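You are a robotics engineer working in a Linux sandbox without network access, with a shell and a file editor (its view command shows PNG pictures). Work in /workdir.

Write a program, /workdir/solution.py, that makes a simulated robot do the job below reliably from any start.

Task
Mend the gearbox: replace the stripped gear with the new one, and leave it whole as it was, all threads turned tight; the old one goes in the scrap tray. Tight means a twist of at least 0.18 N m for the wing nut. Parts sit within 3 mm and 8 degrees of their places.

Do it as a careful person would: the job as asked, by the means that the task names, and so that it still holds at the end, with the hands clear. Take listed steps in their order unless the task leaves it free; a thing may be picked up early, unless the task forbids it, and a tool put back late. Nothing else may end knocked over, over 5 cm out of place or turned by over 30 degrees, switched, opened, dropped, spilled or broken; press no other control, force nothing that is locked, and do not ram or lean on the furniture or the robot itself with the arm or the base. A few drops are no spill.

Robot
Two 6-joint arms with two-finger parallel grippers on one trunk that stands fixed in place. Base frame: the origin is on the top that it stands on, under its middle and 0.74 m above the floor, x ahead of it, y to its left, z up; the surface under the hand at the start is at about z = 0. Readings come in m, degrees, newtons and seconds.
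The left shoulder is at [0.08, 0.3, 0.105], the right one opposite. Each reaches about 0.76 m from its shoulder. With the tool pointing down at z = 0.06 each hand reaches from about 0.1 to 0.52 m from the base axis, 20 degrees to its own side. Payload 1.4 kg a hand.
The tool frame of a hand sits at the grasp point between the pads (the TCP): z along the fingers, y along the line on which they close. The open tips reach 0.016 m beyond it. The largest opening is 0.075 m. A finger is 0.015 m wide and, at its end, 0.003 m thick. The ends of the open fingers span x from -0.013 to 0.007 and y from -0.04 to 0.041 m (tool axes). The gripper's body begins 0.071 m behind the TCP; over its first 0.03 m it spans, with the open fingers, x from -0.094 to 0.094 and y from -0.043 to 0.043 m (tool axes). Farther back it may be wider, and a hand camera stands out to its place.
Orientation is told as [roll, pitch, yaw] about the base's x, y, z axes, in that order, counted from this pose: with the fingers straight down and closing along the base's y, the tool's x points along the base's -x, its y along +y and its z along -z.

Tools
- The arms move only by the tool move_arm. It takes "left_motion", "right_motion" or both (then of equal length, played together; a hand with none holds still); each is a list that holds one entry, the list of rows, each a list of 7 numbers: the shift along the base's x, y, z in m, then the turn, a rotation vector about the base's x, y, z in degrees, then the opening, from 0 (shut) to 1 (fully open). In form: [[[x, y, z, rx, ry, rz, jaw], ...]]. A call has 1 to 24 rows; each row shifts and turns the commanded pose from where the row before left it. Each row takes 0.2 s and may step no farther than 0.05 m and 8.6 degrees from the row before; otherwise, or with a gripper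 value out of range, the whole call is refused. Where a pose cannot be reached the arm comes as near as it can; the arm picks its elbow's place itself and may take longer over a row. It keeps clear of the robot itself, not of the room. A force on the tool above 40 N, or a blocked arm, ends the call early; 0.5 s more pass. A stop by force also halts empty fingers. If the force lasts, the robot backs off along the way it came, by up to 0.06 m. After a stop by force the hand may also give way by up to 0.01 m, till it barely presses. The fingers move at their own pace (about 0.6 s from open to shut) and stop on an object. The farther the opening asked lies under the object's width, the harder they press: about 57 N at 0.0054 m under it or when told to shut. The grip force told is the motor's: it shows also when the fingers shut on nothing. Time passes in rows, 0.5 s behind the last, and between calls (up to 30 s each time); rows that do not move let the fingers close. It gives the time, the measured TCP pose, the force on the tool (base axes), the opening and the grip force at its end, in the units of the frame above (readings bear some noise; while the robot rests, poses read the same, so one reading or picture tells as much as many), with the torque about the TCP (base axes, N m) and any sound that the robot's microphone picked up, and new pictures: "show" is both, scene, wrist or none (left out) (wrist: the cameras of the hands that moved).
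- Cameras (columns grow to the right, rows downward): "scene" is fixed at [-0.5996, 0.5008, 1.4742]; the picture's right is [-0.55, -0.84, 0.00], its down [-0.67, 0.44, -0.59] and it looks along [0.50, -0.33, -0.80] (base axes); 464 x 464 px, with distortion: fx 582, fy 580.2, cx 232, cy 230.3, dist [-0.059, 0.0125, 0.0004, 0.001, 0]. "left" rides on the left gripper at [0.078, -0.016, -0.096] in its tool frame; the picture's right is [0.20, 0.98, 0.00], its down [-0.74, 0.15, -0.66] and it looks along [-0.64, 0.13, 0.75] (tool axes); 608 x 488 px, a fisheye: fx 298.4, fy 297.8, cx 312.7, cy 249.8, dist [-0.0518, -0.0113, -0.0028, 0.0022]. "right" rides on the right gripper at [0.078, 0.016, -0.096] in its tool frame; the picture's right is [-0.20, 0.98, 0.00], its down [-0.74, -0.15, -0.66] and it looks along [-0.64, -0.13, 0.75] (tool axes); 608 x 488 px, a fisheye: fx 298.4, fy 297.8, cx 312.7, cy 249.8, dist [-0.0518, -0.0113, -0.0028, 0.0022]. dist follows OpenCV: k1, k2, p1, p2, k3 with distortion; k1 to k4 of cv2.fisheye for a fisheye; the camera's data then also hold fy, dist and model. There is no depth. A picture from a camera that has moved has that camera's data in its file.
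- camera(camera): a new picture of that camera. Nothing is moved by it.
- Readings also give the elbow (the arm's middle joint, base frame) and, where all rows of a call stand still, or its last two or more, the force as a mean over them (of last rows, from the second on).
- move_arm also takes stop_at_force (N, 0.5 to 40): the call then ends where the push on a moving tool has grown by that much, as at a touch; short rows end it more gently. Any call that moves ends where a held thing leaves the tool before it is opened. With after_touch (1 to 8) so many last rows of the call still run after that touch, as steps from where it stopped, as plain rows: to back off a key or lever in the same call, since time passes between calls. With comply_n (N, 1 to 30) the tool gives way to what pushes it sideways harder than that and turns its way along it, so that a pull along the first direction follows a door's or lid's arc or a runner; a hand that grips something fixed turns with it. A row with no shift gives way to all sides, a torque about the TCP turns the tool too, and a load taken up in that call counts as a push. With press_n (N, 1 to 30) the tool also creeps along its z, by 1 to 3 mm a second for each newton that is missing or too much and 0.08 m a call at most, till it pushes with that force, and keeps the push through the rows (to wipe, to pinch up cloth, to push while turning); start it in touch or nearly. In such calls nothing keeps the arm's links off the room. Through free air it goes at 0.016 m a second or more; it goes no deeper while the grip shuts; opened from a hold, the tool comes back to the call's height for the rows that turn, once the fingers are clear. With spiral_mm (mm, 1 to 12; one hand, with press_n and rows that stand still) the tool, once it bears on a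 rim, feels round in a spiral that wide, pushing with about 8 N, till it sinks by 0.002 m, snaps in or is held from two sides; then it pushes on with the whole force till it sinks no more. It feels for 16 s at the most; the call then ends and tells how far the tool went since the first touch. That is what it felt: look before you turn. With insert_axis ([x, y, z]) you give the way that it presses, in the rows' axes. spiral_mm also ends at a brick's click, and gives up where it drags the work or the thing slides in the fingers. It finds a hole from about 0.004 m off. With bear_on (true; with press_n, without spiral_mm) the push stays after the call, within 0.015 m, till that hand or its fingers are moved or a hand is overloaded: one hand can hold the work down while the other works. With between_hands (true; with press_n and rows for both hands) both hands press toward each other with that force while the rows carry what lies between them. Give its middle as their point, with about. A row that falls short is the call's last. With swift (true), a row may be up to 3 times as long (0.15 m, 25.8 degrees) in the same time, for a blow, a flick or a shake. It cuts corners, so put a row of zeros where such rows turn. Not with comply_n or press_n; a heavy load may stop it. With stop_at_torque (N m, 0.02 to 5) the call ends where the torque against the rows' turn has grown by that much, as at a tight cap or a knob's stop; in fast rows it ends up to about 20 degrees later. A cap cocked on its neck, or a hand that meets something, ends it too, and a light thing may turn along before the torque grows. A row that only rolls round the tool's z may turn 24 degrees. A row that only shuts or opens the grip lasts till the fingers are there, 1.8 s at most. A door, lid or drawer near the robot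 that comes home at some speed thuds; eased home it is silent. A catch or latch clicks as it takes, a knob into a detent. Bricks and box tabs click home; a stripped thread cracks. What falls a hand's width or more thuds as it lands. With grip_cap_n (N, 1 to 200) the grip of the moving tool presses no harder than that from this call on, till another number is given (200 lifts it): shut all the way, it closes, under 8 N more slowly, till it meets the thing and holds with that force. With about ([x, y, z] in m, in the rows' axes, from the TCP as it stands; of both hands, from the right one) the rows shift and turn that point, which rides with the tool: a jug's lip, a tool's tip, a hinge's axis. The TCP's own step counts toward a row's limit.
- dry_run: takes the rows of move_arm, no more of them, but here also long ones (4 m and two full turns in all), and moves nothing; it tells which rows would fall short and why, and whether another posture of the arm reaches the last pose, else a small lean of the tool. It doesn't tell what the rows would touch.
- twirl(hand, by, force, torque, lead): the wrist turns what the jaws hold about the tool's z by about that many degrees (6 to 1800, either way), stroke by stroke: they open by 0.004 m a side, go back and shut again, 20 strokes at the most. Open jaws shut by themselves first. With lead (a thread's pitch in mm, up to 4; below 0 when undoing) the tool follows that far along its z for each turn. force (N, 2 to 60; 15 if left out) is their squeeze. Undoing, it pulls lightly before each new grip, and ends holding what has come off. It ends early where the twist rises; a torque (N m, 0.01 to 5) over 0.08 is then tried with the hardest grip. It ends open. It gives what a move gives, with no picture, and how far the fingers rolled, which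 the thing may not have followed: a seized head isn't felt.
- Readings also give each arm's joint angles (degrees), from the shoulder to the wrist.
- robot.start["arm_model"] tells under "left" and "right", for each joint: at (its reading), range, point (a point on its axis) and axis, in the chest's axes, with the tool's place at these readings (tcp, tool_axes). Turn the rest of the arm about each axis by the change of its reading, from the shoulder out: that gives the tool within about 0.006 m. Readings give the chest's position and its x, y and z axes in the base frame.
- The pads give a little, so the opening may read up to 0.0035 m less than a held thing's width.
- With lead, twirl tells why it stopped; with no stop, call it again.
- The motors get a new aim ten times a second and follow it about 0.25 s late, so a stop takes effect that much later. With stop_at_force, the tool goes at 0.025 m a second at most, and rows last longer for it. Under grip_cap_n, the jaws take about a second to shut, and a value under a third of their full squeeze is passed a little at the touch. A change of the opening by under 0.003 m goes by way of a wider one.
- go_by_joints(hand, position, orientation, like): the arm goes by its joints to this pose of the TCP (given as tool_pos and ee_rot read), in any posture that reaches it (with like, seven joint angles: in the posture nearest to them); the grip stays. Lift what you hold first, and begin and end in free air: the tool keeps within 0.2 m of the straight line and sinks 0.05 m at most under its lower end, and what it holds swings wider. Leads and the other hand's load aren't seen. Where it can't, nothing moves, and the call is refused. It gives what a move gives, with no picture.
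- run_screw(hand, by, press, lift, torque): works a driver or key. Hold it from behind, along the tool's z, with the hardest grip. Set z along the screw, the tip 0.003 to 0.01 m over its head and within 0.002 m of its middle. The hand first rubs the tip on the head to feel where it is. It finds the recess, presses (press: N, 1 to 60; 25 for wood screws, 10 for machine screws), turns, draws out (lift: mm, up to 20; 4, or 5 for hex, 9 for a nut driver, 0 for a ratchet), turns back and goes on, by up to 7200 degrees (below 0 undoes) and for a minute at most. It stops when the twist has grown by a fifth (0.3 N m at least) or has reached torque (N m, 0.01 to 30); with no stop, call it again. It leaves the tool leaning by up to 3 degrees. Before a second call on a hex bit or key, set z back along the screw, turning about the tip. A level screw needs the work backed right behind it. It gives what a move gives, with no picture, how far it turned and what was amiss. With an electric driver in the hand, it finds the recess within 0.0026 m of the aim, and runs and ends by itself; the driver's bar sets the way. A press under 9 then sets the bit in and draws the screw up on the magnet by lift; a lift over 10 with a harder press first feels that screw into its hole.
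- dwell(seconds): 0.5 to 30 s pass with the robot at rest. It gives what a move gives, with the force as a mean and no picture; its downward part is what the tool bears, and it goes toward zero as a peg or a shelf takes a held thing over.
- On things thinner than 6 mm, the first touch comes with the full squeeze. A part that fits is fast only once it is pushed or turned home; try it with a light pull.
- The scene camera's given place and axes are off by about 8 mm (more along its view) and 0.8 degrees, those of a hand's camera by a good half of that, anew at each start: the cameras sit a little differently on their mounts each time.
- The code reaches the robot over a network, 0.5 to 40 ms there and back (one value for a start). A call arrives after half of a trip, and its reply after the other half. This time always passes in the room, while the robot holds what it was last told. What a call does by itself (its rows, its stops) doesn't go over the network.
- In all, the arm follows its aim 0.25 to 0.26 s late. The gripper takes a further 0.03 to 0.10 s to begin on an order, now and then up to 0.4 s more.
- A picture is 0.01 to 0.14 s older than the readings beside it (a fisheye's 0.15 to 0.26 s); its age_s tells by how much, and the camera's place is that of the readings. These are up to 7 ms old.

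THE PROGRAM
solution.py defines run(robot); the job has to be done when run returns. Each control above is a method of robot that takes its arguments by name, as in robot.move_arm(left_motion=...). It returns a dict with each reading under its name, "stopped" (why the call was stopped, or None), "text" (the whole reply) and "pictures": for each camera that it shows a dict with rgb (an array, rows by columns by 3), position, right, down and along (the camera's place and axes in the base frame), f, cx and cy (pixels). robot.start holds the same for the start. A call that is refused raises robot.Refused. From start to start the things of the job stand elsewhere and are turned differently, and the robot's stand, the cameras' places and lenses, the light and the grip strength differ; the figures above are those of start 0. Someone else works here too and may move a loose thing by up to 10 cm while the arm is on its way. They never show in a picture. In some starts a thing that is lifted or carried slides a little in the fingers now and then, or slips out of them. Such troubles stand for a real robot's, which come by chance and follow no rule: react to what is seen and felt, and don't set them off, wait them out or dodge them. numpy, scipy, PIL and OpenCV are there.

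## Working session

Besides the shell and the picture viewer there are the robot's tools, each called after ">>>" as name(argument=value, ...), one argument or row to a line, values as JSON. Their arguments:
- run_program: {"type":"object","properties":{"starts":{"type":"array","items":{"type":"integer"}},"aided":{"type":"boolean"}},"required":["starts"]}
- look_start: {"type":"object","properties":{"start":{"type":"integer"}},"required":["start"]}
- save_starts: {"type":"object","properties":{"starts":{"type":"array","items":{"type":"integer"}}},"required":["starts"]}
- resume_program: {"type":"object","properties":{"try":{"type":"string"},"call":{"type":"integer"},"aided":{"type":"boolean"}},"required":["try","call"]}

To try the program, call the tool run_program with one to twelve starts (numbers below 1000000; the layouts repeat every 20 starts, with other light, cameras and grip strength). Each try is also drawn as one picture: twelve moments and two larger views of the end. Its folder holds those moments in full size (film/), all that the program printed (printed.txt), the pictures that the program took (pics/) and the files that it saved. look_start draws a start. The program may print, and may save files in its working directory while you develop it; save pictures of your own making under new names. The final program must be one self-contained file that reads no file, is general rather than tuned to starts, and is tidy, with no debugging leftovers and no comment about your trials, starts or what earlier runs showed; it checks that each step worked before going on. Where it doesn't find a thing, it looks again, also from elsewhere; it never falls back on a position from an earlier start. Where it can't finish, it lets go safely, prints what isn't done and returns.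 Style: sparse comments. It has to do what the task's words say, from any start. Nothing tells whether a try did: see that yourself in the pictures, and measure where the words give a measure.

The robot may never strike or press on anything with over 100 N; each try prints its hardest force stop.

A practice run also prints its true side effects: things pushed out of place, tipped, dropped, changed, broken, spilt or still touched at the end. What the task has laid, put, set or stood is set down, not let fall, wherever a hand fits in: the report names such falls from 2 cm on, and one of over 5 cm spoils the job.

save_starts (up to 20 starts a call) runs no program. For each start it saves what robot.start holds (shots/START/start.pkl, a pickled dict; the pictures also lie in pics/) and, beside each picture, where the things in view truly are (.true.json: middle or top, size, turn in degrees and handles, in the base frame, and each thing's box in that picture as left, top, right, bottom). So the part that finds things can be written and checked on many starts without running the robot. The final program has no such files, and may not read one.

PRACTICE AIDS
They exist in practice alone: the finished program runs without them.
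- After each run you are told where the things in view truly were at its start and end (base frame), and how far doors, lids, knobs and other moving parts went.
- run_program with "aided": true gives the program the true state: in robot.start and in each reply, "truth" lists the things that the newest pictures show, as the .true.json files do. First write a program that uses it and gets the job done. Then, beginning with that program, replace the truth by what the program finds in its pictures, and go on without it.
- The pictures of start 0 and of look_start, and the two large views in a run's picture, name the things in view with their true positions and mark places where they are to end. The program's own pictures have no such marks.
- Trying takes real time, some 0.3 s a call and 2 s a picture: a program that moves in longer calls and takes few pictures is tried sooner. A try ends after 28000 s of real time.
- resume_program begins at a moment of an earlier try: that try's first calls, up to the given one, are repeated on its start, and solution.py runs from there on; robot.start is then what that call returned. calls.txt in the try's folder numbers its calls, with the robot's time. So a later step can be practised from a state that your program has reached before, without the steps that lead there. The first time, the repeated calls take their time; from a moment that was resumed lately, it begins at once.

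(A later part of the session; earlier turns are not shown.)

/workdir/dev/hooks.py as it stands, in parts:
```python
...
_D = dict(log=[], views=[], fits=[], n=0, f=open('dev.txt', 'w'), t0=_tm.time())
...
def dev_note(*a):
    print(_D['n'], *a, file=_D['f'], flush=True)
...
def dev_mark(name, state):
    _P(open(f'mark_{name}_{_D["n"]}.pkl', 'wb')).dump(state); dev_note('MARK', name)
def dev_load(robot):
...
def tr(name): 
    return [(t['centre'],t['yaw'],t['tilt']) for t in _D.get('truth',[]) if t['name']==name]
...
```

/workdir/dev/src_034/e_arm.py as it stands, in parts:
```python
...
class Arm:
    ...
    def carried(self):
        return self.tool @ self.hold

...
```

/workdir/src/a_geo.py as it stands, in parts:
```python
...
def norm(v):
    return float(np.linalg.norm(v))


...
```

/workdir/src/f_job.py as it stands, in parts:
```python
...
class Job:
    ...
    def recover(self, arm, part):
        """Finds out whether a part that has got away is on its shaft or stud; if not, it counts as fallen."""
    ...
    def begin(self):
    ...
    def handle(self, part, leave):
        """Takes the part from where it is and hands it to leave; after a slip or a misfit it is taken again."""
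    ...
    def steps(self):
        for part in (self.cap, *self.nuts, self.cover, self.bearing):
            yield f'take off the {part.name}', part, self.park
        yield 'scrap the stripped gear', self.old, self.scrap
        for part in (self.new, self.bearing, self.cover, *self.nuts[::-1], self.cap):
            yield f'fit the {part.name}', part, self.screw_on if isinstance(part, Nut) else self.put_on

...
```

```bash
cd /workdir && cat src/c_shapes.py src/d_find.py
```

```text
# ---------------------------------------------------------------- shapes

class Fingers:
    """The fingers in the tool's frame; a point is (x, distance outward from the pad, z)."""
    TIP, HEEL = (.0068, .0002, .016), (-.0061, -.0003, .0145)
    FRONT = [(.0068, .0028, .016), (.007, .0076, -.0115), (.007, .0208, -.0431)]
    ROOT = (-.0527, .0024, -.0378)
    solids = []

    def __init__(self, width):
        self.width = width

    def points(self, side, *points):
        return np.array([[x, side * (self.width / 2 + t), z] for x, t, z in points])

    def curves(self, eye):
        out = []
        for s in (1, -1):
            line = [self.TIP, *self.FRONT]
            if s * eye[1] < self.width / 2 - .004:
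                line = [self.ROOT, self.HEEL, *line]
            P = self.points(s, *line)
            out += [segment(*(a, b)[::s], .001, (1, 0, 0)) for a, b in zip(P, P[1:])]
        return out

    def bodies(self):
        out = [corners((-.075, -.004), (-.056, .056), (-.1, -.06))]
        for s in (1, -1):
            tip, kink, knuckle = self.FRONT
            waist = [kink, (.007, 0, -.0115), (-.029, 0, -.0115), (-.029, .005, -.0115)]
            out.append(self.points(s, self.TIP, self.HEEL, tip, *waist))
            out.append(self.points(s, *waist, knuckle, self.ROOT, (.007, .004, -.043), (-.053, .02, -.04),
                                   (.005, .027, -.055), (-.015, .003, -.07), (-.015, .022, -.065)))
        return out

    def skin(self):
        """Points all over the fingers, the underside of the gripper and its camera."""
        return np.vstack([*map(filled, self.bodies()[1:]), corners(np.arange(-.093, 0, .01), span(.056, .014), [-.058]),
                          corners(np.arange(0, .101, .01), span(.042, .014), [-.071]), corners([.1], span(.035, .035), [-.11])])


def mount(side):
    s, z = (1, -.0953) if side == 'left' else (-1, -.0962)
    axes = [[.2034 * s, .9791, -.0006 * s], [-.739, .1533 * s, -.656], [-.6425, .1335 * s, .7546]]
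    return frame(Rotation.from_matrix(np.transpose(axes)).as_matrix(), [.0783, -.0164 * s, z])


PAD = np.array([-.001, 0, .009])
LYING = np.array([[0, 1, 0], [0, 0, 1], [1, 0, 0.]])
PLATE = (-.0848, .1147), (-.2, .1152)
PLATE_TOP = .0106
STUDS = [(0, .073), (0, -.073)]
FOOTPRINT = [(0, 0, .062), *[(*at, .02) for at in STUDS], (.07, .03, .025), *[(.07, y, .04) for y in (-.09, -.125, -.16)]]
SHAFT_TOP, STUD_TOP = .1212, .07
DARKER, REDDER, BLUER = np.array([-1, 0, 0]), np.array([0, 0, 1.3]), np.array([0, -1.3, 0])


class Shaft:
    solids = [Drum(.0084, .03, SHAFT_TOP - .002), *[Drum(.003, .055, STUD_TOP, place(*at)) for at in STUDS]]


class Gearbox:
    """The housing on its plate, with the parts that sit on it."""

    def __init__(self, parts=()):
        self.parts = [Placed(part, part.pose) for part in parts]
        self.covered = any(isinstance(part, Cover) for part in parts)
        self.housing = Drum(.0602, PLATE_TOP, .05)
        self.motor = Drum(.0351, -.185, -.088, frame(LYING, (.0705, 0, .0466)))
        self.solids = [self.housing, *Shaft.solids, self.motor, Drum(.039, -.088, -.075, self.motor.T),
                       Drum(.015, -.075, .06, frame(LYING, (.068, 0, .04))), Drum(.061, .05, .056),
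                       Block(corners((-.012, .012), (-.085, .085), (PLATE_TOP, .055))), *self.parts]

    def curves(self, eye):
        out = [*slab(PLATE, .0066, PLATE_TOP, eye, -BLUER),
               circle(.0602, PLATE_TOP, step=.0019), *self.housing.sides(eye, .0015), *self.motor.sides(eye, .002),
               *moved([circle(.0351, -.185, step=.0022)], self.motor.T),
               *outline(corners((.06, .0808), (-.1681, -.1071), [.0832])[[0, 2, 3, 1]], .0014),
               *Shaft.solids[0].sides(eye), circle(.0063, SHAFT_TOP, step=.0005)]
        if not self.covered:
            out += [circle(r, .056, step=.0014) for r in (.061, .054)]
            out += [circle(.0115, .056, at, .0007) for at in STUDS]
        return out + [curve for part in self.parts if part.shape.landmark for curve in part.curves(eye)]


class Tray:
    solids = []

    def curves(self, eye):
        return slab(((-.075, .075), (-.08, .08)), 0, .03, eye, REDDER)


class Part:
    """A loose part: its frame lies at the middle of its underside, and it looks the same after a turn of period.

    It is held with the fingertips at height tip, where the fingers read width. After a fall it is sought at these slants.
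    """
    period, landmark, weight, grasps_apart, slants = 0., True, 0., 15 * DEG, range(0, 106, 15)

    def __init__(self, name, seat):
        self.name, self.seat, self.pose, self.fallen = name, seat, seat, False

    def grasp(self, yaw, tilt):
        """The tool's pose in the part's frame."""
        T = hand([0, 0, 0], yaw, tilt) @ frame(p=-PAD)
        return raised(T, self.tip - apply(T, [Fingers.TIP, Fingers.HEEL])[:, 2].min())

    def droop(self, lean):
        """How far it reaches below its origin when it leans that much."""
        return self.radius * np.sin(lean) - min(0, self.height * np.cos(lean))


class Cap(Part):
    height, radius, tip, width, opening = .032, .0135, .006, .0254, .05
    solids, slants = [Drum(.0135, 0, .032)], (0, 90, 180)

    def curves(self, eye):
        near, far, sense = (.032, .0013, BLUER) if eye[2] > .016 else (0, .0307, -BLUER)
        return [circle(.0135, near, step=.0007), circle(.0135, far, step=.0007, sense=sense), *self.solids[0].sides(eye, .0008, BLUER)]


class Nut(Part):
    height, radius, tip, width, opening = .02, .019, .002, .0141, .036
    period, landmark, grasps_apart, slants = np.pi, False, np.pi, ()
    WING = [(.007, .0115), (.011, .02), (.0172, .02), (.0188, .0147), (.0139, .0052), (.008, .003)]
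    solids = [Drum(.0079, 0, .0107), Block([[x, y, z] for y, z in WING for x in (-.0018, .0018)]),
              Block([[x, -y, z] for y, z in WING for x in (-.0018, .0018)])]

    def curves(self, eye):
        out = [circle(.0032, .0107, step=.0003, sense=DARKER), circle(.0081, .0107, step=.0005),
               circle(.0077, 0, step=.0005), *self.solids[0].sides(eye, .0005)]
        for x, s in grid((-.0018, .0018), (-1, 1)):
            P = [[x, s * y, z] for y, z in self.WING]
            out += [segment(a, b, .0005) for a, b in zip(P, P[1:])]
        return out


class Cover(Part):
    height, radius, tip, width, opening = .0312, .085, .013, .0505, .072
    period, weight, grasps_apart = np.pi, 1.5, np.pi / 2
    solids = [Drum(.0254, .008, .0312), Drum(.0604, 0, .008), *[Drum(.012, 0, .0077, place(*at)) for at in STUDS]]

    def curves(self, eye):
        out = [circle(.0254, .0312), circle(.00925, .0312, step=.0006), circle(.0254, .0082), *self.solids[0].sides(eye)]
        for turn, at in zip((0, 180), STUDS):
            out += [circle(.0604, .008, step=.0013, arc=(turn - 78, turn + 78)),
                    circle(.0121, .008, at, .0007, arc=(turn - 25, turn + 205)), circle(.0036, .008, at, .0005)]
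        return out


class Bearing(Part):
    height, radius, tip, width, opening = .012, .02, .002, .0383, .06
    solids = [Drum(.02, 0, .012)]

    def curves(self, eye):
        return [circle(.0174, .0124, step=.0006, sense=REDDER), circle(.0115, .0124, step=.0006, sense=-REDDER),
                circle(.02, .0013), *self.solids[0].sides(eye, .0006)]


class Gear(Part):
    height, radius, tip, width, opening = .036, .05, .02, .0376, .056
    period, weight = np.pi / 3, 5.
    solids = [Drum(.019, .014, .0355), Drum(.048, 0, .014)]

    def curves(self, eye):
        bore = [[.013 * np.cos(a), .013 * np.sin(a), .036] for a in np.arange(6) * self.period]
        return [circle(.0341, .016, step=.001, sense=DARKER), circle(.0495, .016, step=.00155), circle(.019, .0357),
                circle(.019, .014), *self.solids[0].sides(eye, .0008), *outline(bore, .0005, DARKER)]


# ---------------------------------------------------------------- finding things

def yellowness(view):
    """How much more yellow than the table each pixel is; blue is below zero."""
    s = cv2.GaussianBlur(view.smooth, (0, 0), 1) + 8
    tint = np.log(s[..., :2].min(2) / s[..., 2])
    uv = view.project(grid(np.arange(-.2, .2, .01), np.arange(-.5, .5, .01), [0]))
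    tint -= np.percentile(view.sample(tint, uv[view.shows(uv)]), 30)
    return np.where(view.blind, 0, np.clip(tint, -.45, .45)).astype(np.float32)


def match_gearbox(view, tint, poses):
    """Picks, of poses in the camera's frame, the one that best shows the yellowish plate and the blue cap."""
    (x0, x1), (y0, y1) = PLATE
    P = grid(np.arange(x0 - .0325, x1 + .04, .022), np.arange(y0 - .0325, y1 + .04, .022), [PLATE_TOP])
    inside = (P[:, 0] > x0) & (P[:, 0] < x1) & (P[:, 1] > y0) & (P[:, 1] < y1)
    covered = np.hypot(P[:, 0], P[:, 1]) < .07
    covered |= inside & (P[:, 0] > .03) & (P[:, 1] < .06)
    weight = np.where(inside, 1 / (inside & ~covered).sum(), -1 / (~inside).sum())[~covered]
    P = np.vstack([P[~covered], corners((-.005, .005), (-.005, .005), (.102, .116))])
    weight = np.r_[weight, np.full(8, -.04)]
    scores = np.concatenate([view.sample(tint, view.pixels(P @ C[:, :3, :3].transpose(0, 2, 1) + C[:, None, :3, 3])) @ weight
                             for C in np.array_split(poses, len(poses) // 1000 + 1)])
    return poses[scores.argmax()], scores.max()


def places(*axes):
    x, y, yaw = grid(*axes).T
    T = np.tile(np.eye(4), (len(x), 1, 1))
    T[:, 0, 0] = T[:, 1, 1] = np.cos(yaw)
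    T[:, 1, 0], T[:, 0, 1], T[:, 0, 3], T[:, 1, 3] = np.sin(yaw), -np.sin(yaw), x, y
    return T


def find_gearbox(view, shape):
    """The gearbox's pose in the base frame, from the scene camera."""
    to_camera = inv(view.T)
    view.T = place(-.3) @ view.T
    tint = yellowness(view)
    C, _ = match_gearbox(view, tint, to_camera @ places(np.arange(.12, .55, .02), span(.3, .02), span(np.pi, 12 * DEG)))
    C, score = match_gearbox(view, tint, C @ places(span(.02, .005), span(.02, .005), span(10 * DEG, 2 * DEG)))
    fit = Fit(view, shape, C, spread([.01, .01, .001], [.05, .05, 3]), sigmas=(3, 2, 1.2))
    view.T = inv(fit.C)
    G = inv(to_camera) @ fit.C
    return place(G[0, 3], G[1, 3], 0, yaw_of(G)) if score > .15 else None


def edge_field(view, blur):
    """Each pixel's edge strength, as a complex number whose angle is twice that of the edge."""
    tones = cv2.GaussianBlur(view.tones, (0, 0), .8)
    g = (cv2.Sobel(tones, -1, 1, 0) + 1j * cv2.Sobel(tones, -1, 0, 1)) / (8 * (tones[..., :1] + 25))
    field = (g ** 2).sum(2) / ((np.abs(g) ** 2).sum(2) + .025 ** 2) * (view.blind == 0)
    return cv2.GaussianBlur(np.dstack([field.real, field.imag]).astype(np.float32), (0, 0), blur)


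def match_edges(view, shape, poses, step, count):
    """Rates world poses, about step apart, by how well the picture has edges where the shape's would be."""
    middle = poses[len(poses) // 2, :3, 3]
    field = edge_field(view, max(.5, .4 * step * view.f[0] / norm(middle - view.T[:3, 3])))
    turns, which = np.unique(poses[:, :3, :3].round(4), axis=0, return_inverse=True)
    scores, to_camera = np.zeros(len(poses)), inv(view.T)
    for i, R in enumerate(turns):
        eye = R.T @ (view.T[:3, 3] - middle)
        X, D = (np.vstack(column) for column in list(zip(*shape.curves(eye)))[:2])
        seen = np.flatnonzero(~Placed(shape, np.eye(4)).hides(eye, X, -.0003))
        seen = seen[np.linspace(0, len(seen) - 1, count).astype(int)]
        these = which.ravel() == i
        P = apply(to_camera, X[seen] @ R.T + poses[these, None, :3, 3]).astype(np.float32)
        uv = view.pixels(P)
        along = (view.pixels(P + D[seen] @ (to_camera[:3, :3] @ R).T * .001) - uv) @ [1, 1j]
        expected = -(along / np.abs(along)) ** 2
        scores[these] = ((view.sample(field, uv) @ [1, -1j]) * (expected - expected.mean(1, keepdims=True))).real.mean(1)
    return scores


def bench_height(X):
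    """The height of the table or the plate under these points."""
    (x0, x1), (y0, y1) = PLATE
    return PLATE_TOP * ((X[..., 0] > x0) & (X[..., 0] < x1) & (X[..., 1] > y0) & (X[..., 1] < y1))


def on_bench(poses):
    poses[:, 2, 3] += bench_height(poses[:, :3, 3])
    return poses


def best_of(fits):
    return max(fits, key=lambda fit: fit.score * min(1, fit.count / 60))


def find_part(view, part, near, reach, others=(), taken=()):
    """The best fit of an upright part that stands within reach of a point, but at none of the points taken."""
    step, winged = max(.002, part.radius / 14), isinstance(part, Nut)
    poses = on_bench(places(near[0] + span(reach, step), near[1] + span(reach, step), np.arange(0, 180 if winged else 1, 15) * DEG))
    scores, fits = match_edges(view, part, poses, step, 90), []
    cov = spread([.004, .004, .003], [.7, .7, 6 if part.period else .01])
    for x, y in taken:
        scores[np.hypot(poses[:, 0, 3] - x, poses[:, 1, 3] - y) < .015] = -1
    for _ in range(2 if reach < .03 else 10):
        x, y = poses[scores.argmax(), :2, 3]
        scores[np.hypot(poses[:, 0, 3] - x, poses[:, 1, 3] - y) < .007] = -1
        close = on_bench(places(x + span(step, step / 2), y + span(step, step / 2), np.arange(0, part.period + 1e-6, 5 * DEG)))
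        rating, yaws = match_edges(view, part, close, step / 2, 250), np.arctan2(close[:, 1, 0], close[:, 0, 0])
        for _ in range(3 if winged else 1):
            best = rating.argmax()
            rating[np.abs(wrap(yaws - yaws[best], np.pi)) < 20 * DEG] = -1
            fits.append(Fit(view, part, inv(view.T) @ close[best], cov, others, (3, 2, 1.2, 1.2)))
    if winged:
        C = best_of(fits).C
        fits += [Fit(view, part, C @ place(yaw=turn), cov, others, (3, 2, 1.2, 1.2)) for turn in np.arange(10, 180, 10) * DEG]
    return best_of(fits)


def find_fallen(view, part, near, reach, others=(), taken=()):
    """The best fit of a part that lies at any slant within reach of a point, on the bench or on the housing."""
    step, to_middle = part.radius / 7, place(z=part.height / 2)
    P = grid(near[0] + span(reach, step), near[1] + span(reach, step), (.018, .06, .085))
    P = P[(P[:, 2] < .02) | (np.hypot(P[:, 0], P[:, 1]) < .09) & (P[:, 2] < .05 + part.radius)]
    uv = view.project(P)
    P = P[view.shows(uv) & (view.sample(yellowness(view), uv) < -.2 if isinstance(part, Cap) else True)]
    for at in taken:
        P = P[np.hypot(*(P[:, :2] - at).T) > part.radius]
    found = []
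    for tilt in np.radians(part.slants) if len(P) else ():
        for a in np.linspace(0, 2 * np.pi, int(20 * np.sin(tilt)) + 1, endpoint=False):
            poses = np.tile(frame(rot([tilt * np.cos(a), tilt * np.sin(a), 0])) @ inv(to_middle), (len(P), 1, 1))
            poses[:, :3, 3] += P
            scores = match_edges(view, part, poses, step, 70)
            found.append((scores.max(), poses[scores.argmax()]))
    best = [T for _, T in sorted(found, key=lambda one: -one[0])[:14]] or [place(*near)]
    return best_of(refit(view, part, T, others, 30) for T in best)


def refit(view, part, T, others=(), turn_deg=4):
    """The best fit of a part that lies roughly at the pose T."""
    cov, C = spread([.008, .008, .012], [10, 10, turn_deg if part.period else .01]), inv(view.T) @ T
    return best_of(Fit(view, part, C, cov, others, sigmas) for sigmas in ((3, 2, 1.2, 1.2), (7, 5, 3, 2, 1.2, 1.2)))


def right_way_round(view, cap, T):
    """The cap's pose T, turned end for end if the picture shows its dark bore at the other end."""
    eye = apply(inv(T), view.T[:3, 3])
    z = cap.height * (eye[2] > cap.height / 2)
    rim, bore = (view.sample(view.smooth[..., 2], view.project(apply(T, circle(r, z)[0]))) + 8 for r in (.0113, .005))
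    depth = np.log(np.median(rim) / np.percentile(bore, 25))
    dev_note('END', z, round(abs(eye[2] - z) / norm(eye), 2), round(depth, 2))  # dev
    if abs(eye[2] - z) > .3 * norm(eye) and (depth > .17) == (z > 0):
        return T @ frame(DOWN, cap.height * UP)
    return T


def find_on_shaft(view, part, others=()):
    """The best fit of a part that is anywhere on its shaft or stud."""
    top, yaws = STUD_TOP if isinstance(part, Nut) else SHAFT_TOP, np.arange(0, part.period + 1e-6, 5 * DEG)
    poses = np.array([place(*part.seat[:2, 3], z, yaw) for z, yaw in grid(np.arange(part.seat[2, 3], top, .001), yaws)])
    C = inv(view.T) @ poses[match_edges(view, part, poses, .001, 250).argmax()]
    return Fit(view, part, C, spread([.0007, .0007, .003], [1, 1, 4 if part.period else .01]), others, (3, 2, 1.2, 1.2))


def find_turn(view, nut):
    """How a wing nut is turned on its stud."""
    poses = place(*nut.pose[:3, 3]) @ places(span(.002, .001), span(.002, .001), np.arange(0, np.pi, 5 * DEG))
    return yaw_of(poses[match_edges(view, nut, poses, .001, 250).argmax()])


def find_tray(view, near, reach):
    """Where the picture shows a red square of the tray's size, and how clearly."""
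    s = view.smooth + 8
    red = np.where(view.blind, 0, np.where(s[..., 0] > 1.7 * s[..., 1:].max(2), 1, -1)).astype(np.float32)
    P = grid(span(.105, .015), span(.105, .015), [.015])
    inside = np.abs(P[:, :2]).max(1) < .08
    weight = np.where(inside, .7 / inside.sum(), -.3 / (~inside).sum())
    for reach, step in ((reach, .02), (.02, .004)):
        poses = places(near[0] + span(reach, step), near[1] + span(reach, step), np.arange(0, 90, 15) * DEG)
        scores = view.sample(red, view.project(P @ poses[:, :3, :3].transpose(0, 2, 1) + poses[:, None, :3, 3])) @ weight
        best = poses[scores.argmax()]
        near = best[:2, 3]
    cov = spread([.008, .008, .002], [.5, .5, 8])
    fit = max((Fit(view, Tray(), inv(view.T) @ T, cov, (), (8, 4, 2, 1.2)) for T in best @ places(*[span(.01, .01)] * 2, (0, np.pi / 2))),
              key=lambda fit: fit.score * fit.count)
    dev_fit('tray', view, fit, view.T @ fit.C)  # dev
    return (view.T @ fit.C)[:2, 3] if fit.score > .3 else near, scores.max()


def clutter(view, spot, radius):
    """The strongest edge on a round patch of the table, or None where too little of the patch shows."""
    P = grid(span(radius, .003), span(radius, .003), [0])
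    uv = view.project(P[np.hypot(P[:, 0], P[:, 1]) <= radius] + spot)
    if view.shows(uv).mean() < .7:
        return None
    if view.busy is None:
        view.busy = np.linalg.norm(edge_field(view, 1.5), axis=2) * (cv2.dilate(view.blind, np.ones((11, 11))) == 0)
    return np.percentile(view.sample(view.busy, uv), 99)
```

```bash
cd /workdir && cat exp/full.py exp/drop.py exp/drop2.py dev/build.py dev/hooks.py; ls runs/035_start{3,4,5,7}/ | grep -v pics
```

```text
def main(robot):
    if '_STATE' in globals(): J=dev_load(robot)
    else:
        J=Job(robot); J.stage=0; J.begin(); dev_mark('s0',J)
    try:
        for A in J.arms.values():
            if A.held and A.width < A.held.width-.004: J.recover(A,A.held)
        for k,(name,part,leave) in list(enumerate(J.steps()))[J.stage:globals().get('UNTIL',99)]:
            dev_note('STEP',k,name,_D.get('time'))
            J.handle(part,leave); J.stage=k+1; dev_mark(f's{k+1}',J)
        dev_note('DONE'); print('DONE')
    except Trouble as e:
        dev_note('FAIL',e,_tb.format_exc()); print('FAIL',e)
        dev_mark('fail',J)
        for A in J.arms.values(): A.snap()
    J.stand_down()
import random
def main(robot):
    if '_STATE' in globals(): J=dev_load(robot)
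    else:
        J=Job(robot); J.stage=0; J.begin(); dev_mark('s0',J)
    rng=random.Random(int(abs(robot.start['left_tool_pos'][0])*1e4)+SEED)
    first=rng.choice(DROPS or [0]) if '_STATE' not in globals() else 0
    raw=robot._r; armed={}
    class Dropper:
        def __getattr__(s,k): return getattr(raw,k)
        def move_arm(s,**kw):
            for A in J.arms.values():
                key=A.side+'_motion'
                if key in kw and A.held and armed.get('on') and len(kw[key][0])>=9 and A.carried[2,3]>.02 and not any(k.startswith('stop') for k in kw):
                    rows=[list(r) for r in kw[key][0]]
                    if norm(np.sum(rows,0)[:2])<.05: continue
                    P=(A.carried[:3,3]+np.cumsum(np.array(rows)[:,:3],0)@A.world[:3,:3].T)
                    want=rng.uniform(*RANGE); k=int(np.argmin(np.abs(np.linalg.norm(P[:-2,:2],axis=1)-want)))
                    k=max(0,k+1)
                    for r in rows[k:k+2]: r[6]=min(1,(A.width+.014)/.075)
                    kw[key]=[(rows[:k+2]+[[0,0,0,0,0,0,0]]*4)[:24]]; A.adrift=True; armed['on']=False; dev_note('DROP',A.held.name,k,len(rows),round(want,3))
            return raw.move_arm(**kw)
    robot._r=Dropper()
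    try:
        for A in J.arms.values():
            if A.held and A.width < A.held.width-.004: J.recover(A,A.held)
        for k,(name,part,leave) in list(enumerate(J.steps()))[J.stage:UNTIL]:
            dev_note('STEP',k,name,_D.get('time')); armed['on']=k in DROPS and k>=first
            J.handle(part,leave); J.stage=k+1; dev_mark(f's{k+1}',J)
        dev_note('DONE'); print('DONE')
    except Trouble as e:
        dev_note('FAIL',e,_tb.format_exc()); print('FAIL',e)
        dev_mark('fail',J)
        for A in J.arms.values(): A.snap()
        robot.camera(camera='scene')
    J.stand_down()
SEED=0; UNTIL=8; DROPS=(4,5,6,7); RANGE=(0,.1)
import random
def main(robot):
    if '_STATE' in globals(): J=dev_load(robot)
    else:
        J=Job(robot); J.stage=0; J.begin(); dev_mark('s0',J)
    rng=random.Random(int(abs(robot.start['left_tool_pos'][0])*1e4)+SEED)
    first=0
    raw=robot._r; armed={}
    class Dropper:
        def __getattr__(s,k): return getattr(raw,k)
        def move_arm(s,**kw):
            for A in J.arms.values():
                key=A.side+'_motion'
                if key in kw and A.held and armed.get('on') and len(kw[key][0])>=9 and A.carried[2,3]>.02 and not any(k.startswith('stop') for k in kw):
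                    rows=[list(r) for r in kw[key][0]]
                    if norm(np.sum(rows,0)[:2])<.05: continue
                    P=(A.carried[:3,3]+np.cumsum(np.array(rows)[:,:3],0)@A.world[:3,:3].T)
                    want=rng.uniform(*RANGE); k=int(np.argmin(np.abs(np.linalg.norm(P[:-2,:2],axis=1)-want)))
                    k=max(0,k+1)
                    for r in rows[k:k+2]: r[6]=min(1,(A.width+.014)/.075)
                    kw[key]=[(rows[:k+2]+[[0,0,0,0,0,0,0]]*4)[:24]]; A.adrift=True; armed['on']=False; dev_note('DROP',A.held.name,k,len(rows),round(want,3))
            return raw.move_arm(**kw)
    robot._r=Dropper()
    try:
        for A in J.arms.values():
            if A.held and A.width < A.held.width-.004: J.recover(A,A.held)
        for k,(name,part,leave) in list(enumerate(J.steps()))[J.stage:UNTIL]:
            dev_note('STEP',k,name,_D.get('time')); armed['on']=k in DROPS and k>=first
            try: J.handle(part,leave)
            except Trouble as e:
                dev_note('FAILSTEP',k,e,tr('spline cap'),tr('wing nut')); print('FAILSTEP',k,e)
                for A in J.arms.values(): A.held=None
            J.stage=k+1; dev_mark(f's{k+1}',J)
        dev_note('DONE'); print('DONE')
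    except Trouble as e:
        dev_note('FAIL',e,_tb.format_exc()); print('FAIL',e)
        dev_mark('fail',J)
        for A in J.arms.values(): A.snap()
        robot.camera(camera='scene')
    J.stand_down()
SEED=0; UNTIL=3; DROPS=(0,1,2); RANGE=(0,.45)
_rec=Job.recover
def rec(s,arm,part):
    s.robot.camera(camera='scene'); dev_note('LANDED',part.name,tr('wing nut' if isinstance(part,Nut) else 'spline cap'))
    _rec(s,arm,part)
Job.recover=rec
_search=Job.search
def search(s,arm,part):
    if getattr(s,'stage',0)<3 and part is not s.new and getattr(part,'n',0)>0: raise Trouble('skip')
    ok=_search(s,arm,part); part.n=not ok
    return ok
Job.search=search
# build.py main.py [markfile]  -> dev solution ;  build.py final
import sys,glob,base64,zlib,re
src=''.join(open(f).read() for f in sorted(glob.glob('/workdir/src/[a-z]_*.py')))
if sys.argv[1]=='final':
    src=''.join(l for l in src.splitlines(True) if not l.rstrip().endswith('# dev')).rstrip()+'\n'
    out=sys.argv[2] if len(sys.argv)>2 else '/workdir/solution.py'
    open(out,'w').write(src); sys.exit()
src+=open('/workdir/dev/hooks.py').read()
if len(sys.argv)>2:
    n=int(sys.argv[2][:-4].split('_')[-1]); print('call',n)
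    src+=f'_N0={n}\n_STATE={base64.b64encode(zlib.compress(open(sys.argv[2],"rb").read()))!r}\n'
src+=open(sys.argv[1]).read()+'''
def run(robot):
    robot = Log(robot)
    try: main(robot)
    except Exception: dev_note(_tb.format_exc()); print(_tb.format_exc()[-600:])
    finally: dev_save()
'''
compile(src,'s','exec'); open('/workdir/solution.py','w').write(src)
import pickle as _pk, time as _tm, base64 as _b64, zlib as _zl, traceback as _tb
np.set_printoptions(precision=4, suppress=True, linewidth=220)
_D = dict(log=[], views=[], fits=[], n=0, f=open('dev.txt', 'w'), t0=_tm.time())
class Log:
    def __init__(s, robot):
        s._r = robot; s.start = robot.start; s.Refused = robot.Refused
        _D['log'].append(('start', {}, s._strip(robot.start)))
    def _strip(s, r):
        r = dict(r); r['pictures'] = {c: {k: v for k, v in p.items() if k != 'rgb'} for c, p in r.get('pictures', {}).items()}
        return r
    def __getattr__(s, name):
        if name.startswith('__'): raise AttributeError(name)
        def f(**kw):
            r = getattr(s._r, name)(**kw); _D['log'].append((name, kw, s._strip(r))); _D['n'] += 1
            if r.get('truth'): _D['truth'] = r['truth']
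            if 'time_s' in r: _D['time'] = r['time_s']
            return r
        return f
def dev_note(*a):
    print(_D['n'], *a, file=_D['f'], flush=True)
def dev_view(arm, view):
    view.id = len(_D['views'])
    _D['views'].append(dict(n=_D['n'], side=arm.side if arm else 'scene', T=view.T.copy(), mount=arm and arm.mount, width=arm and arm.width, q=arm and arm.q, lag=arm and arm.lag, truth=_D.get('truth'), fits=[], view=view))
    dev_note('view', view.id, arm.side if arm else 'scene')
def dev_fit(name, view, fit, d=None):
    dev_note('fit', name, round(fit.score, 2), fit.count, '' if d is None else np.r_[(apply(d, [0, 0, .09]) - [0, 0, .09]) * 1000, np.degrees(log(d)[3:])].round(2))
    if hasattr(view, 'id') and fit.count and fit.edges.count:
        _D['views'][view.id]['fits'].append(dict(name=name, C=fit.C, score=fit.score, uv=view.pixels(apply(fit.C, fit.edges.X)).astype(np.float32), merit=fit.merit.astype(np.float32)))
    dev_flush(2)
def dev_flush(keep=0):
    for v in _D['views'][:len(_D['views']) - keep]:
        if 'view' in v: v['T'] = v.pop('view').T
def dev_save():
    dev_flush()
    _pk.dump(dict(log=_D['log'], views=_D['views']), open('log.pkl', 'wb'))
    dev_note('real', round(_tm.time() - _D['t0']), 'sim', _D.get('time'))
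class _P(_pk.Pickler):
    def persistent_id(s, o):
        if isinstance(o, Log): return 'robot'
        if isinstance(o, type) and o.__name__ in globals() and globals()[o.__name__] is o and o.__module__ == Log.__module__: return o.__name__
def dev_mark(name, state):
    _P(open(f'mark_{name}_{_D["n"]}.pkl', 'wb')).dump(state); dev_note('MARK', name)
def dev_load(robot):
    import io
    class U(_pk.Unpickler):
        def persistent_load(s, k): return robot if k == 'robot' else globals()[k]
    _D['n'] = _N0
    J = U(io.BytesIO(_zl.decompress(_b64.b64decode(_STATE)))).load()
    for p in (J.cap, J.cover, J.bearing, J.old, J.new, *J.nuts): p.__dict__.setdefault('fallen', False)
    J.__dict__.setdefault('bumps', [])
    for a in J.arms.values(): a.__dict__.setdefault('adrift', False)
    return J
def tr(name): 
    return [(t['centre'],t['yaw'],t['tilt']) for t in _D.get('truth',[]) if t['name']==name]
def brief(r, side):
    other = 'right' if side == 'left' else 'left'
    return ' | '.join(l for l in r['text'].splitlines() if not l.startswith((other + '_', 'chest', side + '_elbow')))
runs/035_start3/:
calls.txt
dev.txt
film
film.png
log.pkl
mark_lost_159.pkl
mark_lost_249.pkl
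mark_lost_45.pkl
mark_s0_32.pkl
mark_s1_102.pkl
mark_s2_186.pkl
mark_s3_272.pkl
printed.txt
solution.py

runs/035_start4/:
calls.txt
dev.txt
film
film.png
log.pkl
mark_lost_134.pkl
mark_lost_221.pkl
mark_lost_47.pkl
mark_s0_34.pkl
mark_s1_72.pkl
mark_s2_160.pkl
mark_s3_264.pkl
printed.txt
solution.py

runs/035_start5/:
calls.txt
dev.txt
film
film.png
log.pkl
mark_lost_122.pkl
mark_lost_204.pkl
mark_lost_45.pkl
mark_s0_32.pkl
mark_s1_65.pkl
mark_s2_146.pkl
mark_s3_230.pkl
printed.txt
solution.py

runs/035_start7/:
calls.txt
dev.txt
film
film.png
log.pkl
mark_lost_371.pkl
mark_lost_468.pkl
mark_lost_558.pkl
mark_s0_34.pkl
mark_s1_411.pkl
mark_s2_493.pkl
mark_s3_625.pkl
printed.txt
solution.py
```

```bash
cd /workdir && cat > exp/drop3.py <<'EOF'
import random
class Enough(Exception): pass
def main(robot):
    if '_STATE' in globals(): J=dev_load(robot)
    else:
        J=Job(robot); J.stage=0; J.begin(); dev_mark('s0',J)
    rng=random.Random(int(abs(robot.start['left_tool_pos'][0])*1e4)+SEED)
    raw=robot._r; armed={}
    class Dropper:
        def __getattr__(s,k): return getattr(raw,k)
        def move_arm(s,**kw):
            if _D['n']>LIMIT: raise Enough()
            for A in J.arms.values():
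                key=A.side+'_motion'
                if key in kw and A.held and armed.get('on') and len(kw[key][0])>=9 and A.carried[2,3]>.02 and not any(k.startswith('stop') for k in kw):
                    rows=[list(r) for r in kw[key][0]]
                    if norm(np.sum(rows,0)[:2])<.05: continue
                    P=(A.carried[:3,3]+np.cumsum(np.array(rows)[:,:3],0)@A.world[:3,:3].T)
                    want=rng.uniform(*RANGE); k=int(np.argmin(np.abs(np.linalg.norm(P[:-2,:2],axis=1)-want)))
                    k=min(max(0,k+1),15)
                    w=min(1,(A.width+.008)/.075)
                    for r in rows[k:k+2]: r[6]=w
                    kw[key]=[(rows[:k+2]+[[0,0,0,0,0,0,w]]*3+[[0,0,0,0,0,0,0]]*4)[:24]]; A.adrift=True; armed['on']=False; dev_note('DROP',A.held.name,k,len(rows),round(want,3))
            return raw.move_arm(**kw)
    robot._r=Dropper()
    try:
        for A in J.arms.values():
            if A.held and A.width < A.held.width-.004: J.recover(A,A.held)
        for k,(name,part,leave) in list(enumerate(J.steps()))[J.stage:UNTIL]:
            dev_note('STEP',k,name,_D.get('time')); armed['on']=k in DROPS and '_STATE' not in globals()
            J.handle(part,leave); J.stage=k+1; dev_mark(f's{k+1}',J)
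        dev_note('DONE'); print('DONE')
    except Trouble as e:
        dev_note('FAIL',e,_tb.format_exc()); print('FAIL',e)
        dev_mark('fail',J)
        robot.camera(camera='scene')
    except Enough:
        dev_note('FAIL limit'); print('LIMIT')
SEED=1; UNTIL=1; DROPS=(0,); RANGE=(0.03,.3); LIMIT=220
_rec=Job.recover
def rec(s,arm,part):
    s.robot.camera(camera='scene'); dev_note('LANDED',part.name,tr('wing nut' if isinstance(part,Nut) else 'spline cap'))
    _rec(s,arm,part)
Job.recover=rec
EOF
python dev/build.py exp/drop3.py; cat dev/lg.sh dev/sm.sh
```

```text
#!/bin/bash
# lg.sh run [from to] : condensed log
f=/workdir/runs/$1/dev.txt
if [ -z "$2" ]; then grep -v " view \| move \| settle \| fit box\| fit held\|^ \|MARK\|^[0-9]* dip\|UNDO\| RUN \|TIGHT" $f | sed 's/| left_joint.*stops so/| stops so/;s/| right_joint.*stops so/| stops so/' | cut -c1-${W:-170}
else awk -v a=$2 -v b=$3 '$1>=a && $1<=b && $2!="view"' $f | cut -c1-${W:-170}; fi
#!/bin/bash
for d in /workdir/runs/$1_*; do echo "== $(basename $d) $(tail -1 $d/dev.txt)"; grep "MISFIT\|FAIL\|LOST\|MISS\|SNAP\|SHORT" $d/dev.txt | grep -v "torque against\|twist" | sed 's/time_s.*stop/stop/' | cut -c1-${W:-170}; done
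```

>>> run_program(
  starts=[1,2,3,4,5,6],
  aided=true,
)

```text
start 1: the program ran to its end; ended at 104 s after 70 calls; force stops 0; side effects: none; picture: runs/036_start1/film.png
truly, at the start (base frame, m): new gear middle [0.367, 0.334, 0.018], turned 166.0 degrees; gearbox cover middle [0.31, 0.1, 0.072], turned -90.0 degrees; wing nut middle [0.31, 0.173, 0.073], turned -90.0 degrees; wing nut middle [0.31, 0.027, 0.073], turned -90.0 degrees; spline cap middle [0.31, 0.1, 0.108], turned -90.0 degrees; scrap tray top [0.32, -0.22, 0.004], turned -90.0 degrees; scrap tray middle [0.32, -0.22, 0.015], turned -90.0 degrees; leaflet middle [0.651, 0.2, 0.133], turned -82.0 degrees; parts bin middle [0.665, -0.43, 0.063], turned -88.0 degrees
truly, at the end (base frame, m): new gear middle [0.367, 0.334, 0.018], turned 166.0 degrees; gearbox cover middle [0.31, 0.1, 0.072], turned -90.0 degrees; wing nut middle [0.31, 0.173, 0.073], turned -90.0 degrees; wing nut middle [0.31, 0.027, 0.073], turned -90.0 degrees; spline cap middle [0.183, 0.1, 0.016], turned -179.0 degrees; scrap tray top [0.32, -0.22, 0.004], turned -90.0 degrees; scrap tray middle [0.32, -0.22, 0.015], turned -90.0 degrees; parts bin middle [0.665, -0.43, 0.063], turned -88.0 degrees
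DONE

start 2: the program ran to its end; ended at 112 s after 71 calls; force stops 0; side effects: none; picture: runs/036_start2/film.png
truly, at the start (base frame, m): new gear middle [0.371, 0.293, 0.018], turned 7.0 degrees; gearbox cover middle [0.31, 0.1, 0.072], turned -90.0 degrees; wing nut middle [0.31, 0.173, 0.073], turned -90.0 degrees; wing nut middle [0.31, 0.027, 0.073], turned -90.0 degrees; spline cap middle [0.31, 0.1, 0.108], turned -90.0 degrees; scrap tray top [0.32, -0.22, 0.004], turned -90.0 degrees; scrap tray middle [0.32, -0.22, 0.015], turned -90.0 degrees; parts bin middle [0.665, -0.43, 0.063], turned -88.0 degrees; leaflet middle [0.617, 0.052, 0.133], turned -98.0 degrees
truly, at the end (base frame, m): new gear middle [0.371, 0.293, 0.018], turned 7.0 degrees; gearbox cover middle [0.31, 0.1, 0.072], turned -90.0 degrees; wing nut middle [0.31, 0.173, 0.073], turned -90.0 degrees; wing nut middle [0.31, 0.027, 0.073], turned -90.0 degrees; spline cap middle [0.188, 0.065, 0.016], turned -57.0 degrees; scrap tray top [0.32, -0.22, 0.004], turned -90.0 degrees; scrap tray middle [0.32, -0.22, 0.015], turned -90.0 degrees; leaflet middle [0.617, 0.052, 0.133], turned -98.0 degrees; parts bin middle [0.665, -0.43, 0.063], turned -88.0 degrees
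DONE

start 3: the program ran to its end; ended at 239 s after 163 calls; force stops 1, the hardest at 40 N; side effects: none; picture: runs/036_start3/film.png
truly, at the start (base frame, m): new gear middle [0.197, 0.381, 0.018], turned 158.0 degrees; gearbox cover middle [0.36, 0.1, 0.072], turned -90.0 degrees; wing nut middle [0.36, 0.173, 0.073], turned -90.0 degrees; wing nut middle [0.36, 0.027, 0.073], turned -90.0 degrees; spline cap middle [0.36, 0.1, 0.108], turned -90.0 degrees; scrap tray top [0.37, -0.22, 0.004], turned -90.0 degrees; scrap tray middle [0.37, -0.22, 0.015], turned -90.0 degrees; parts bin middle [0.715, -0.43, 0.063], turned -88.0 degrees; leaflet middle [0.668, -0.025, 0.133], turned -94.0 degrees
truly, at the end (base frame, m): new gear middle [0.197, 0.381, 0.018], turned 158.0 degrees; gearbox cover middle [0.36, 0.1, 0.072], turned -90.0 degrees; wing nut middle [0.36, 0.173, 0.073], turned -90.0 degrees; wing nut middle [0.36, 0.027, 0.073], turned -90.0 degrees; spline cap middle [0.346, 0.29, 0.016], turned -126.0 degrees; scrap tray top [0.37, -0.22, 0.004], turned -90.0 degrees; scrap tray middle [0.37, -0.22, 0.015], turned -90.0 degrees; leaflet middle [0.668, -0.025, 0.133], turned -94.0 degrees
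DONE

start 4: the program ran to its end; ended at 111 s after 73 calls; force stops 0; side effects: none; picture: runs/036_start4/film.png
truly, at the start (base frame, m): new gear middle [0.166, 0.222, 0.018], turned 91.0 degrees; gearbox cover middle [0.31, -0.05, 0.072], turned -90.0 degrees; wing nut middle [0.31, 0.023, 0.073], turned -90.0 degrees; wing nut middle [0.31, -0.123, 0.073], turned -90.0 degrees; spline cap middle [0.31, -0.05, 0.108], turned -90.0 degrees; scrap tray top [0.32, -0.37, 0.004], turned -90.0 degrees; scrap tray middle [0.32, -0.37, 0.015], turned -90.0 degrees; leaflet middle [0.564, -0.121, 0.133], turned -86.0 degrees; parts bin middle [0.665, -0.58, 0.063], turned -88.0 degrees
truly, at the end (base frame, m): new gear middle [0.166, 0.222, 0.018], turned 91.0 degrees; gearbox cover middle [0.31, -0.05, 0.072], turned -90.0 degrees; wing nut middle [0.31, 0.023, 0.073], turned -90.0 degrees; wing nut middle [0.31, -0.123, 0.073], turned -90.0 degrees; spline cap middle [0.19, -0.064, 0.016], turned 10.0 degrees; scrap tray middle [0.32, -0.37, 0.015], turned -90.0 degrees; leaflet middle [0.564, -0.121, 0.133], turned -86.0 degrees
DONE

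start 5: the program ran to its end; ended at 104 s after 70 calls; force stops 0; side effects: none; picture: runs/036_start5/film.png
truly, at the start (base frame, m): new gear middle [0.248, 0.303, 0.018], turned -165.0 degrees; gearbox cover middle [0.26, 0.1, 0.072], turned -90.0 degrees; wing nut middle [0.26, 0.173, 0.073], turned -90.0 degrees; wing nut middle [0.26, 0.027, 0.073], turned -90.0 degrees; spline cap middle [0.26, 0.1, 0.108], turned -90.0 degrees; scrap tray top [0.27, -0.22, 0.004], turned -90.0 degrees; scrap tray middle [0.27, -0.22, 0.015], turned -90.0 degrees; leaflet middle [0.57, 0.202, 0.133], turned -85.0 degrees; parts bin middle [0.615, -0.43, 0.063], turned -88.0 degrees
truly, at the end (base frame, m): new gear middle [0.248, 0.303, 0.018], turned -165.0 degrees; gearbox cover middle [0.26, 0.1, 0.072], turned -90.0 degrees; wing nut middle [0.26, 0.173, 0.073], turned -90.0 degrees; wing nut middle [0.26, 0.027, 0.073], turned -90.0 degrees; spline cap middle [0.085, 0.588, 0.016], turned 97.0 degrees; scrap tray top [0.27, -0.22, 0.004], turned -90.0 degrees; scrap tray middle [0.27, -0.22, 0.015], turned -90.0 degrees; parts bin middle [0.615, -0.43, 0.063], turned -88.0 degrees
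DONE

start 6: the program ran to its end; ended at 153 s after 97 calls; force stops 0; side effects: none; picture: runs/036_start6/film.png
truly, at the start (base frame, m): new gear middle [0.265, 0.279, 0.018], turned -6.0 degrees; gearbox cover middle [0.26, 0.0, 0.072], turned -90.0 degrees; wing nut middle [0.26, 0.073, 0.073], turned -90.0 degrees; wing nut middle [0.26, -0.073, 0.073], turned -90.0 degrees; spline cap middle [0.26, 0.0, 0.108], turned -90.0 degrees; scrap tray top [0.27, -0.32, 0.004], turned -90.0 degrees; scrap tray middle [0.27, -0.32, 0.015], turned -90.0 degrees; leaflet middle [0.554, -0.058, 0.133], turned -87.0 degrees; parts bin middle [0.615, -0.53, 0.063], turned -88.0 degrees
truly, at the end (base frame, m): new gear middle [0.265, 0.279, 0.018], turned -6.0 degrees; gearbox cover middle [0.26, 0.0, 0.072], turned -90.0 degrees; wing nut middle [0.26, 0.073, 0.073], turned -90.0 degrees; wing nut middle [0.26, -0.073, 0.073], turned -90.0 degrees; spline cap middle [0.252, 0.166, 0.016], turned -134.0 degrees; scrap tray top [0.27, -0.32, 0.004], turned -90.0 degrees; scrap tray middle [0.27, -0.32, 0.015], turned -90.0 degrees; leaflet middle [0.554, -0.058, 0.133], turned -87.0 degrees
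DONE
```

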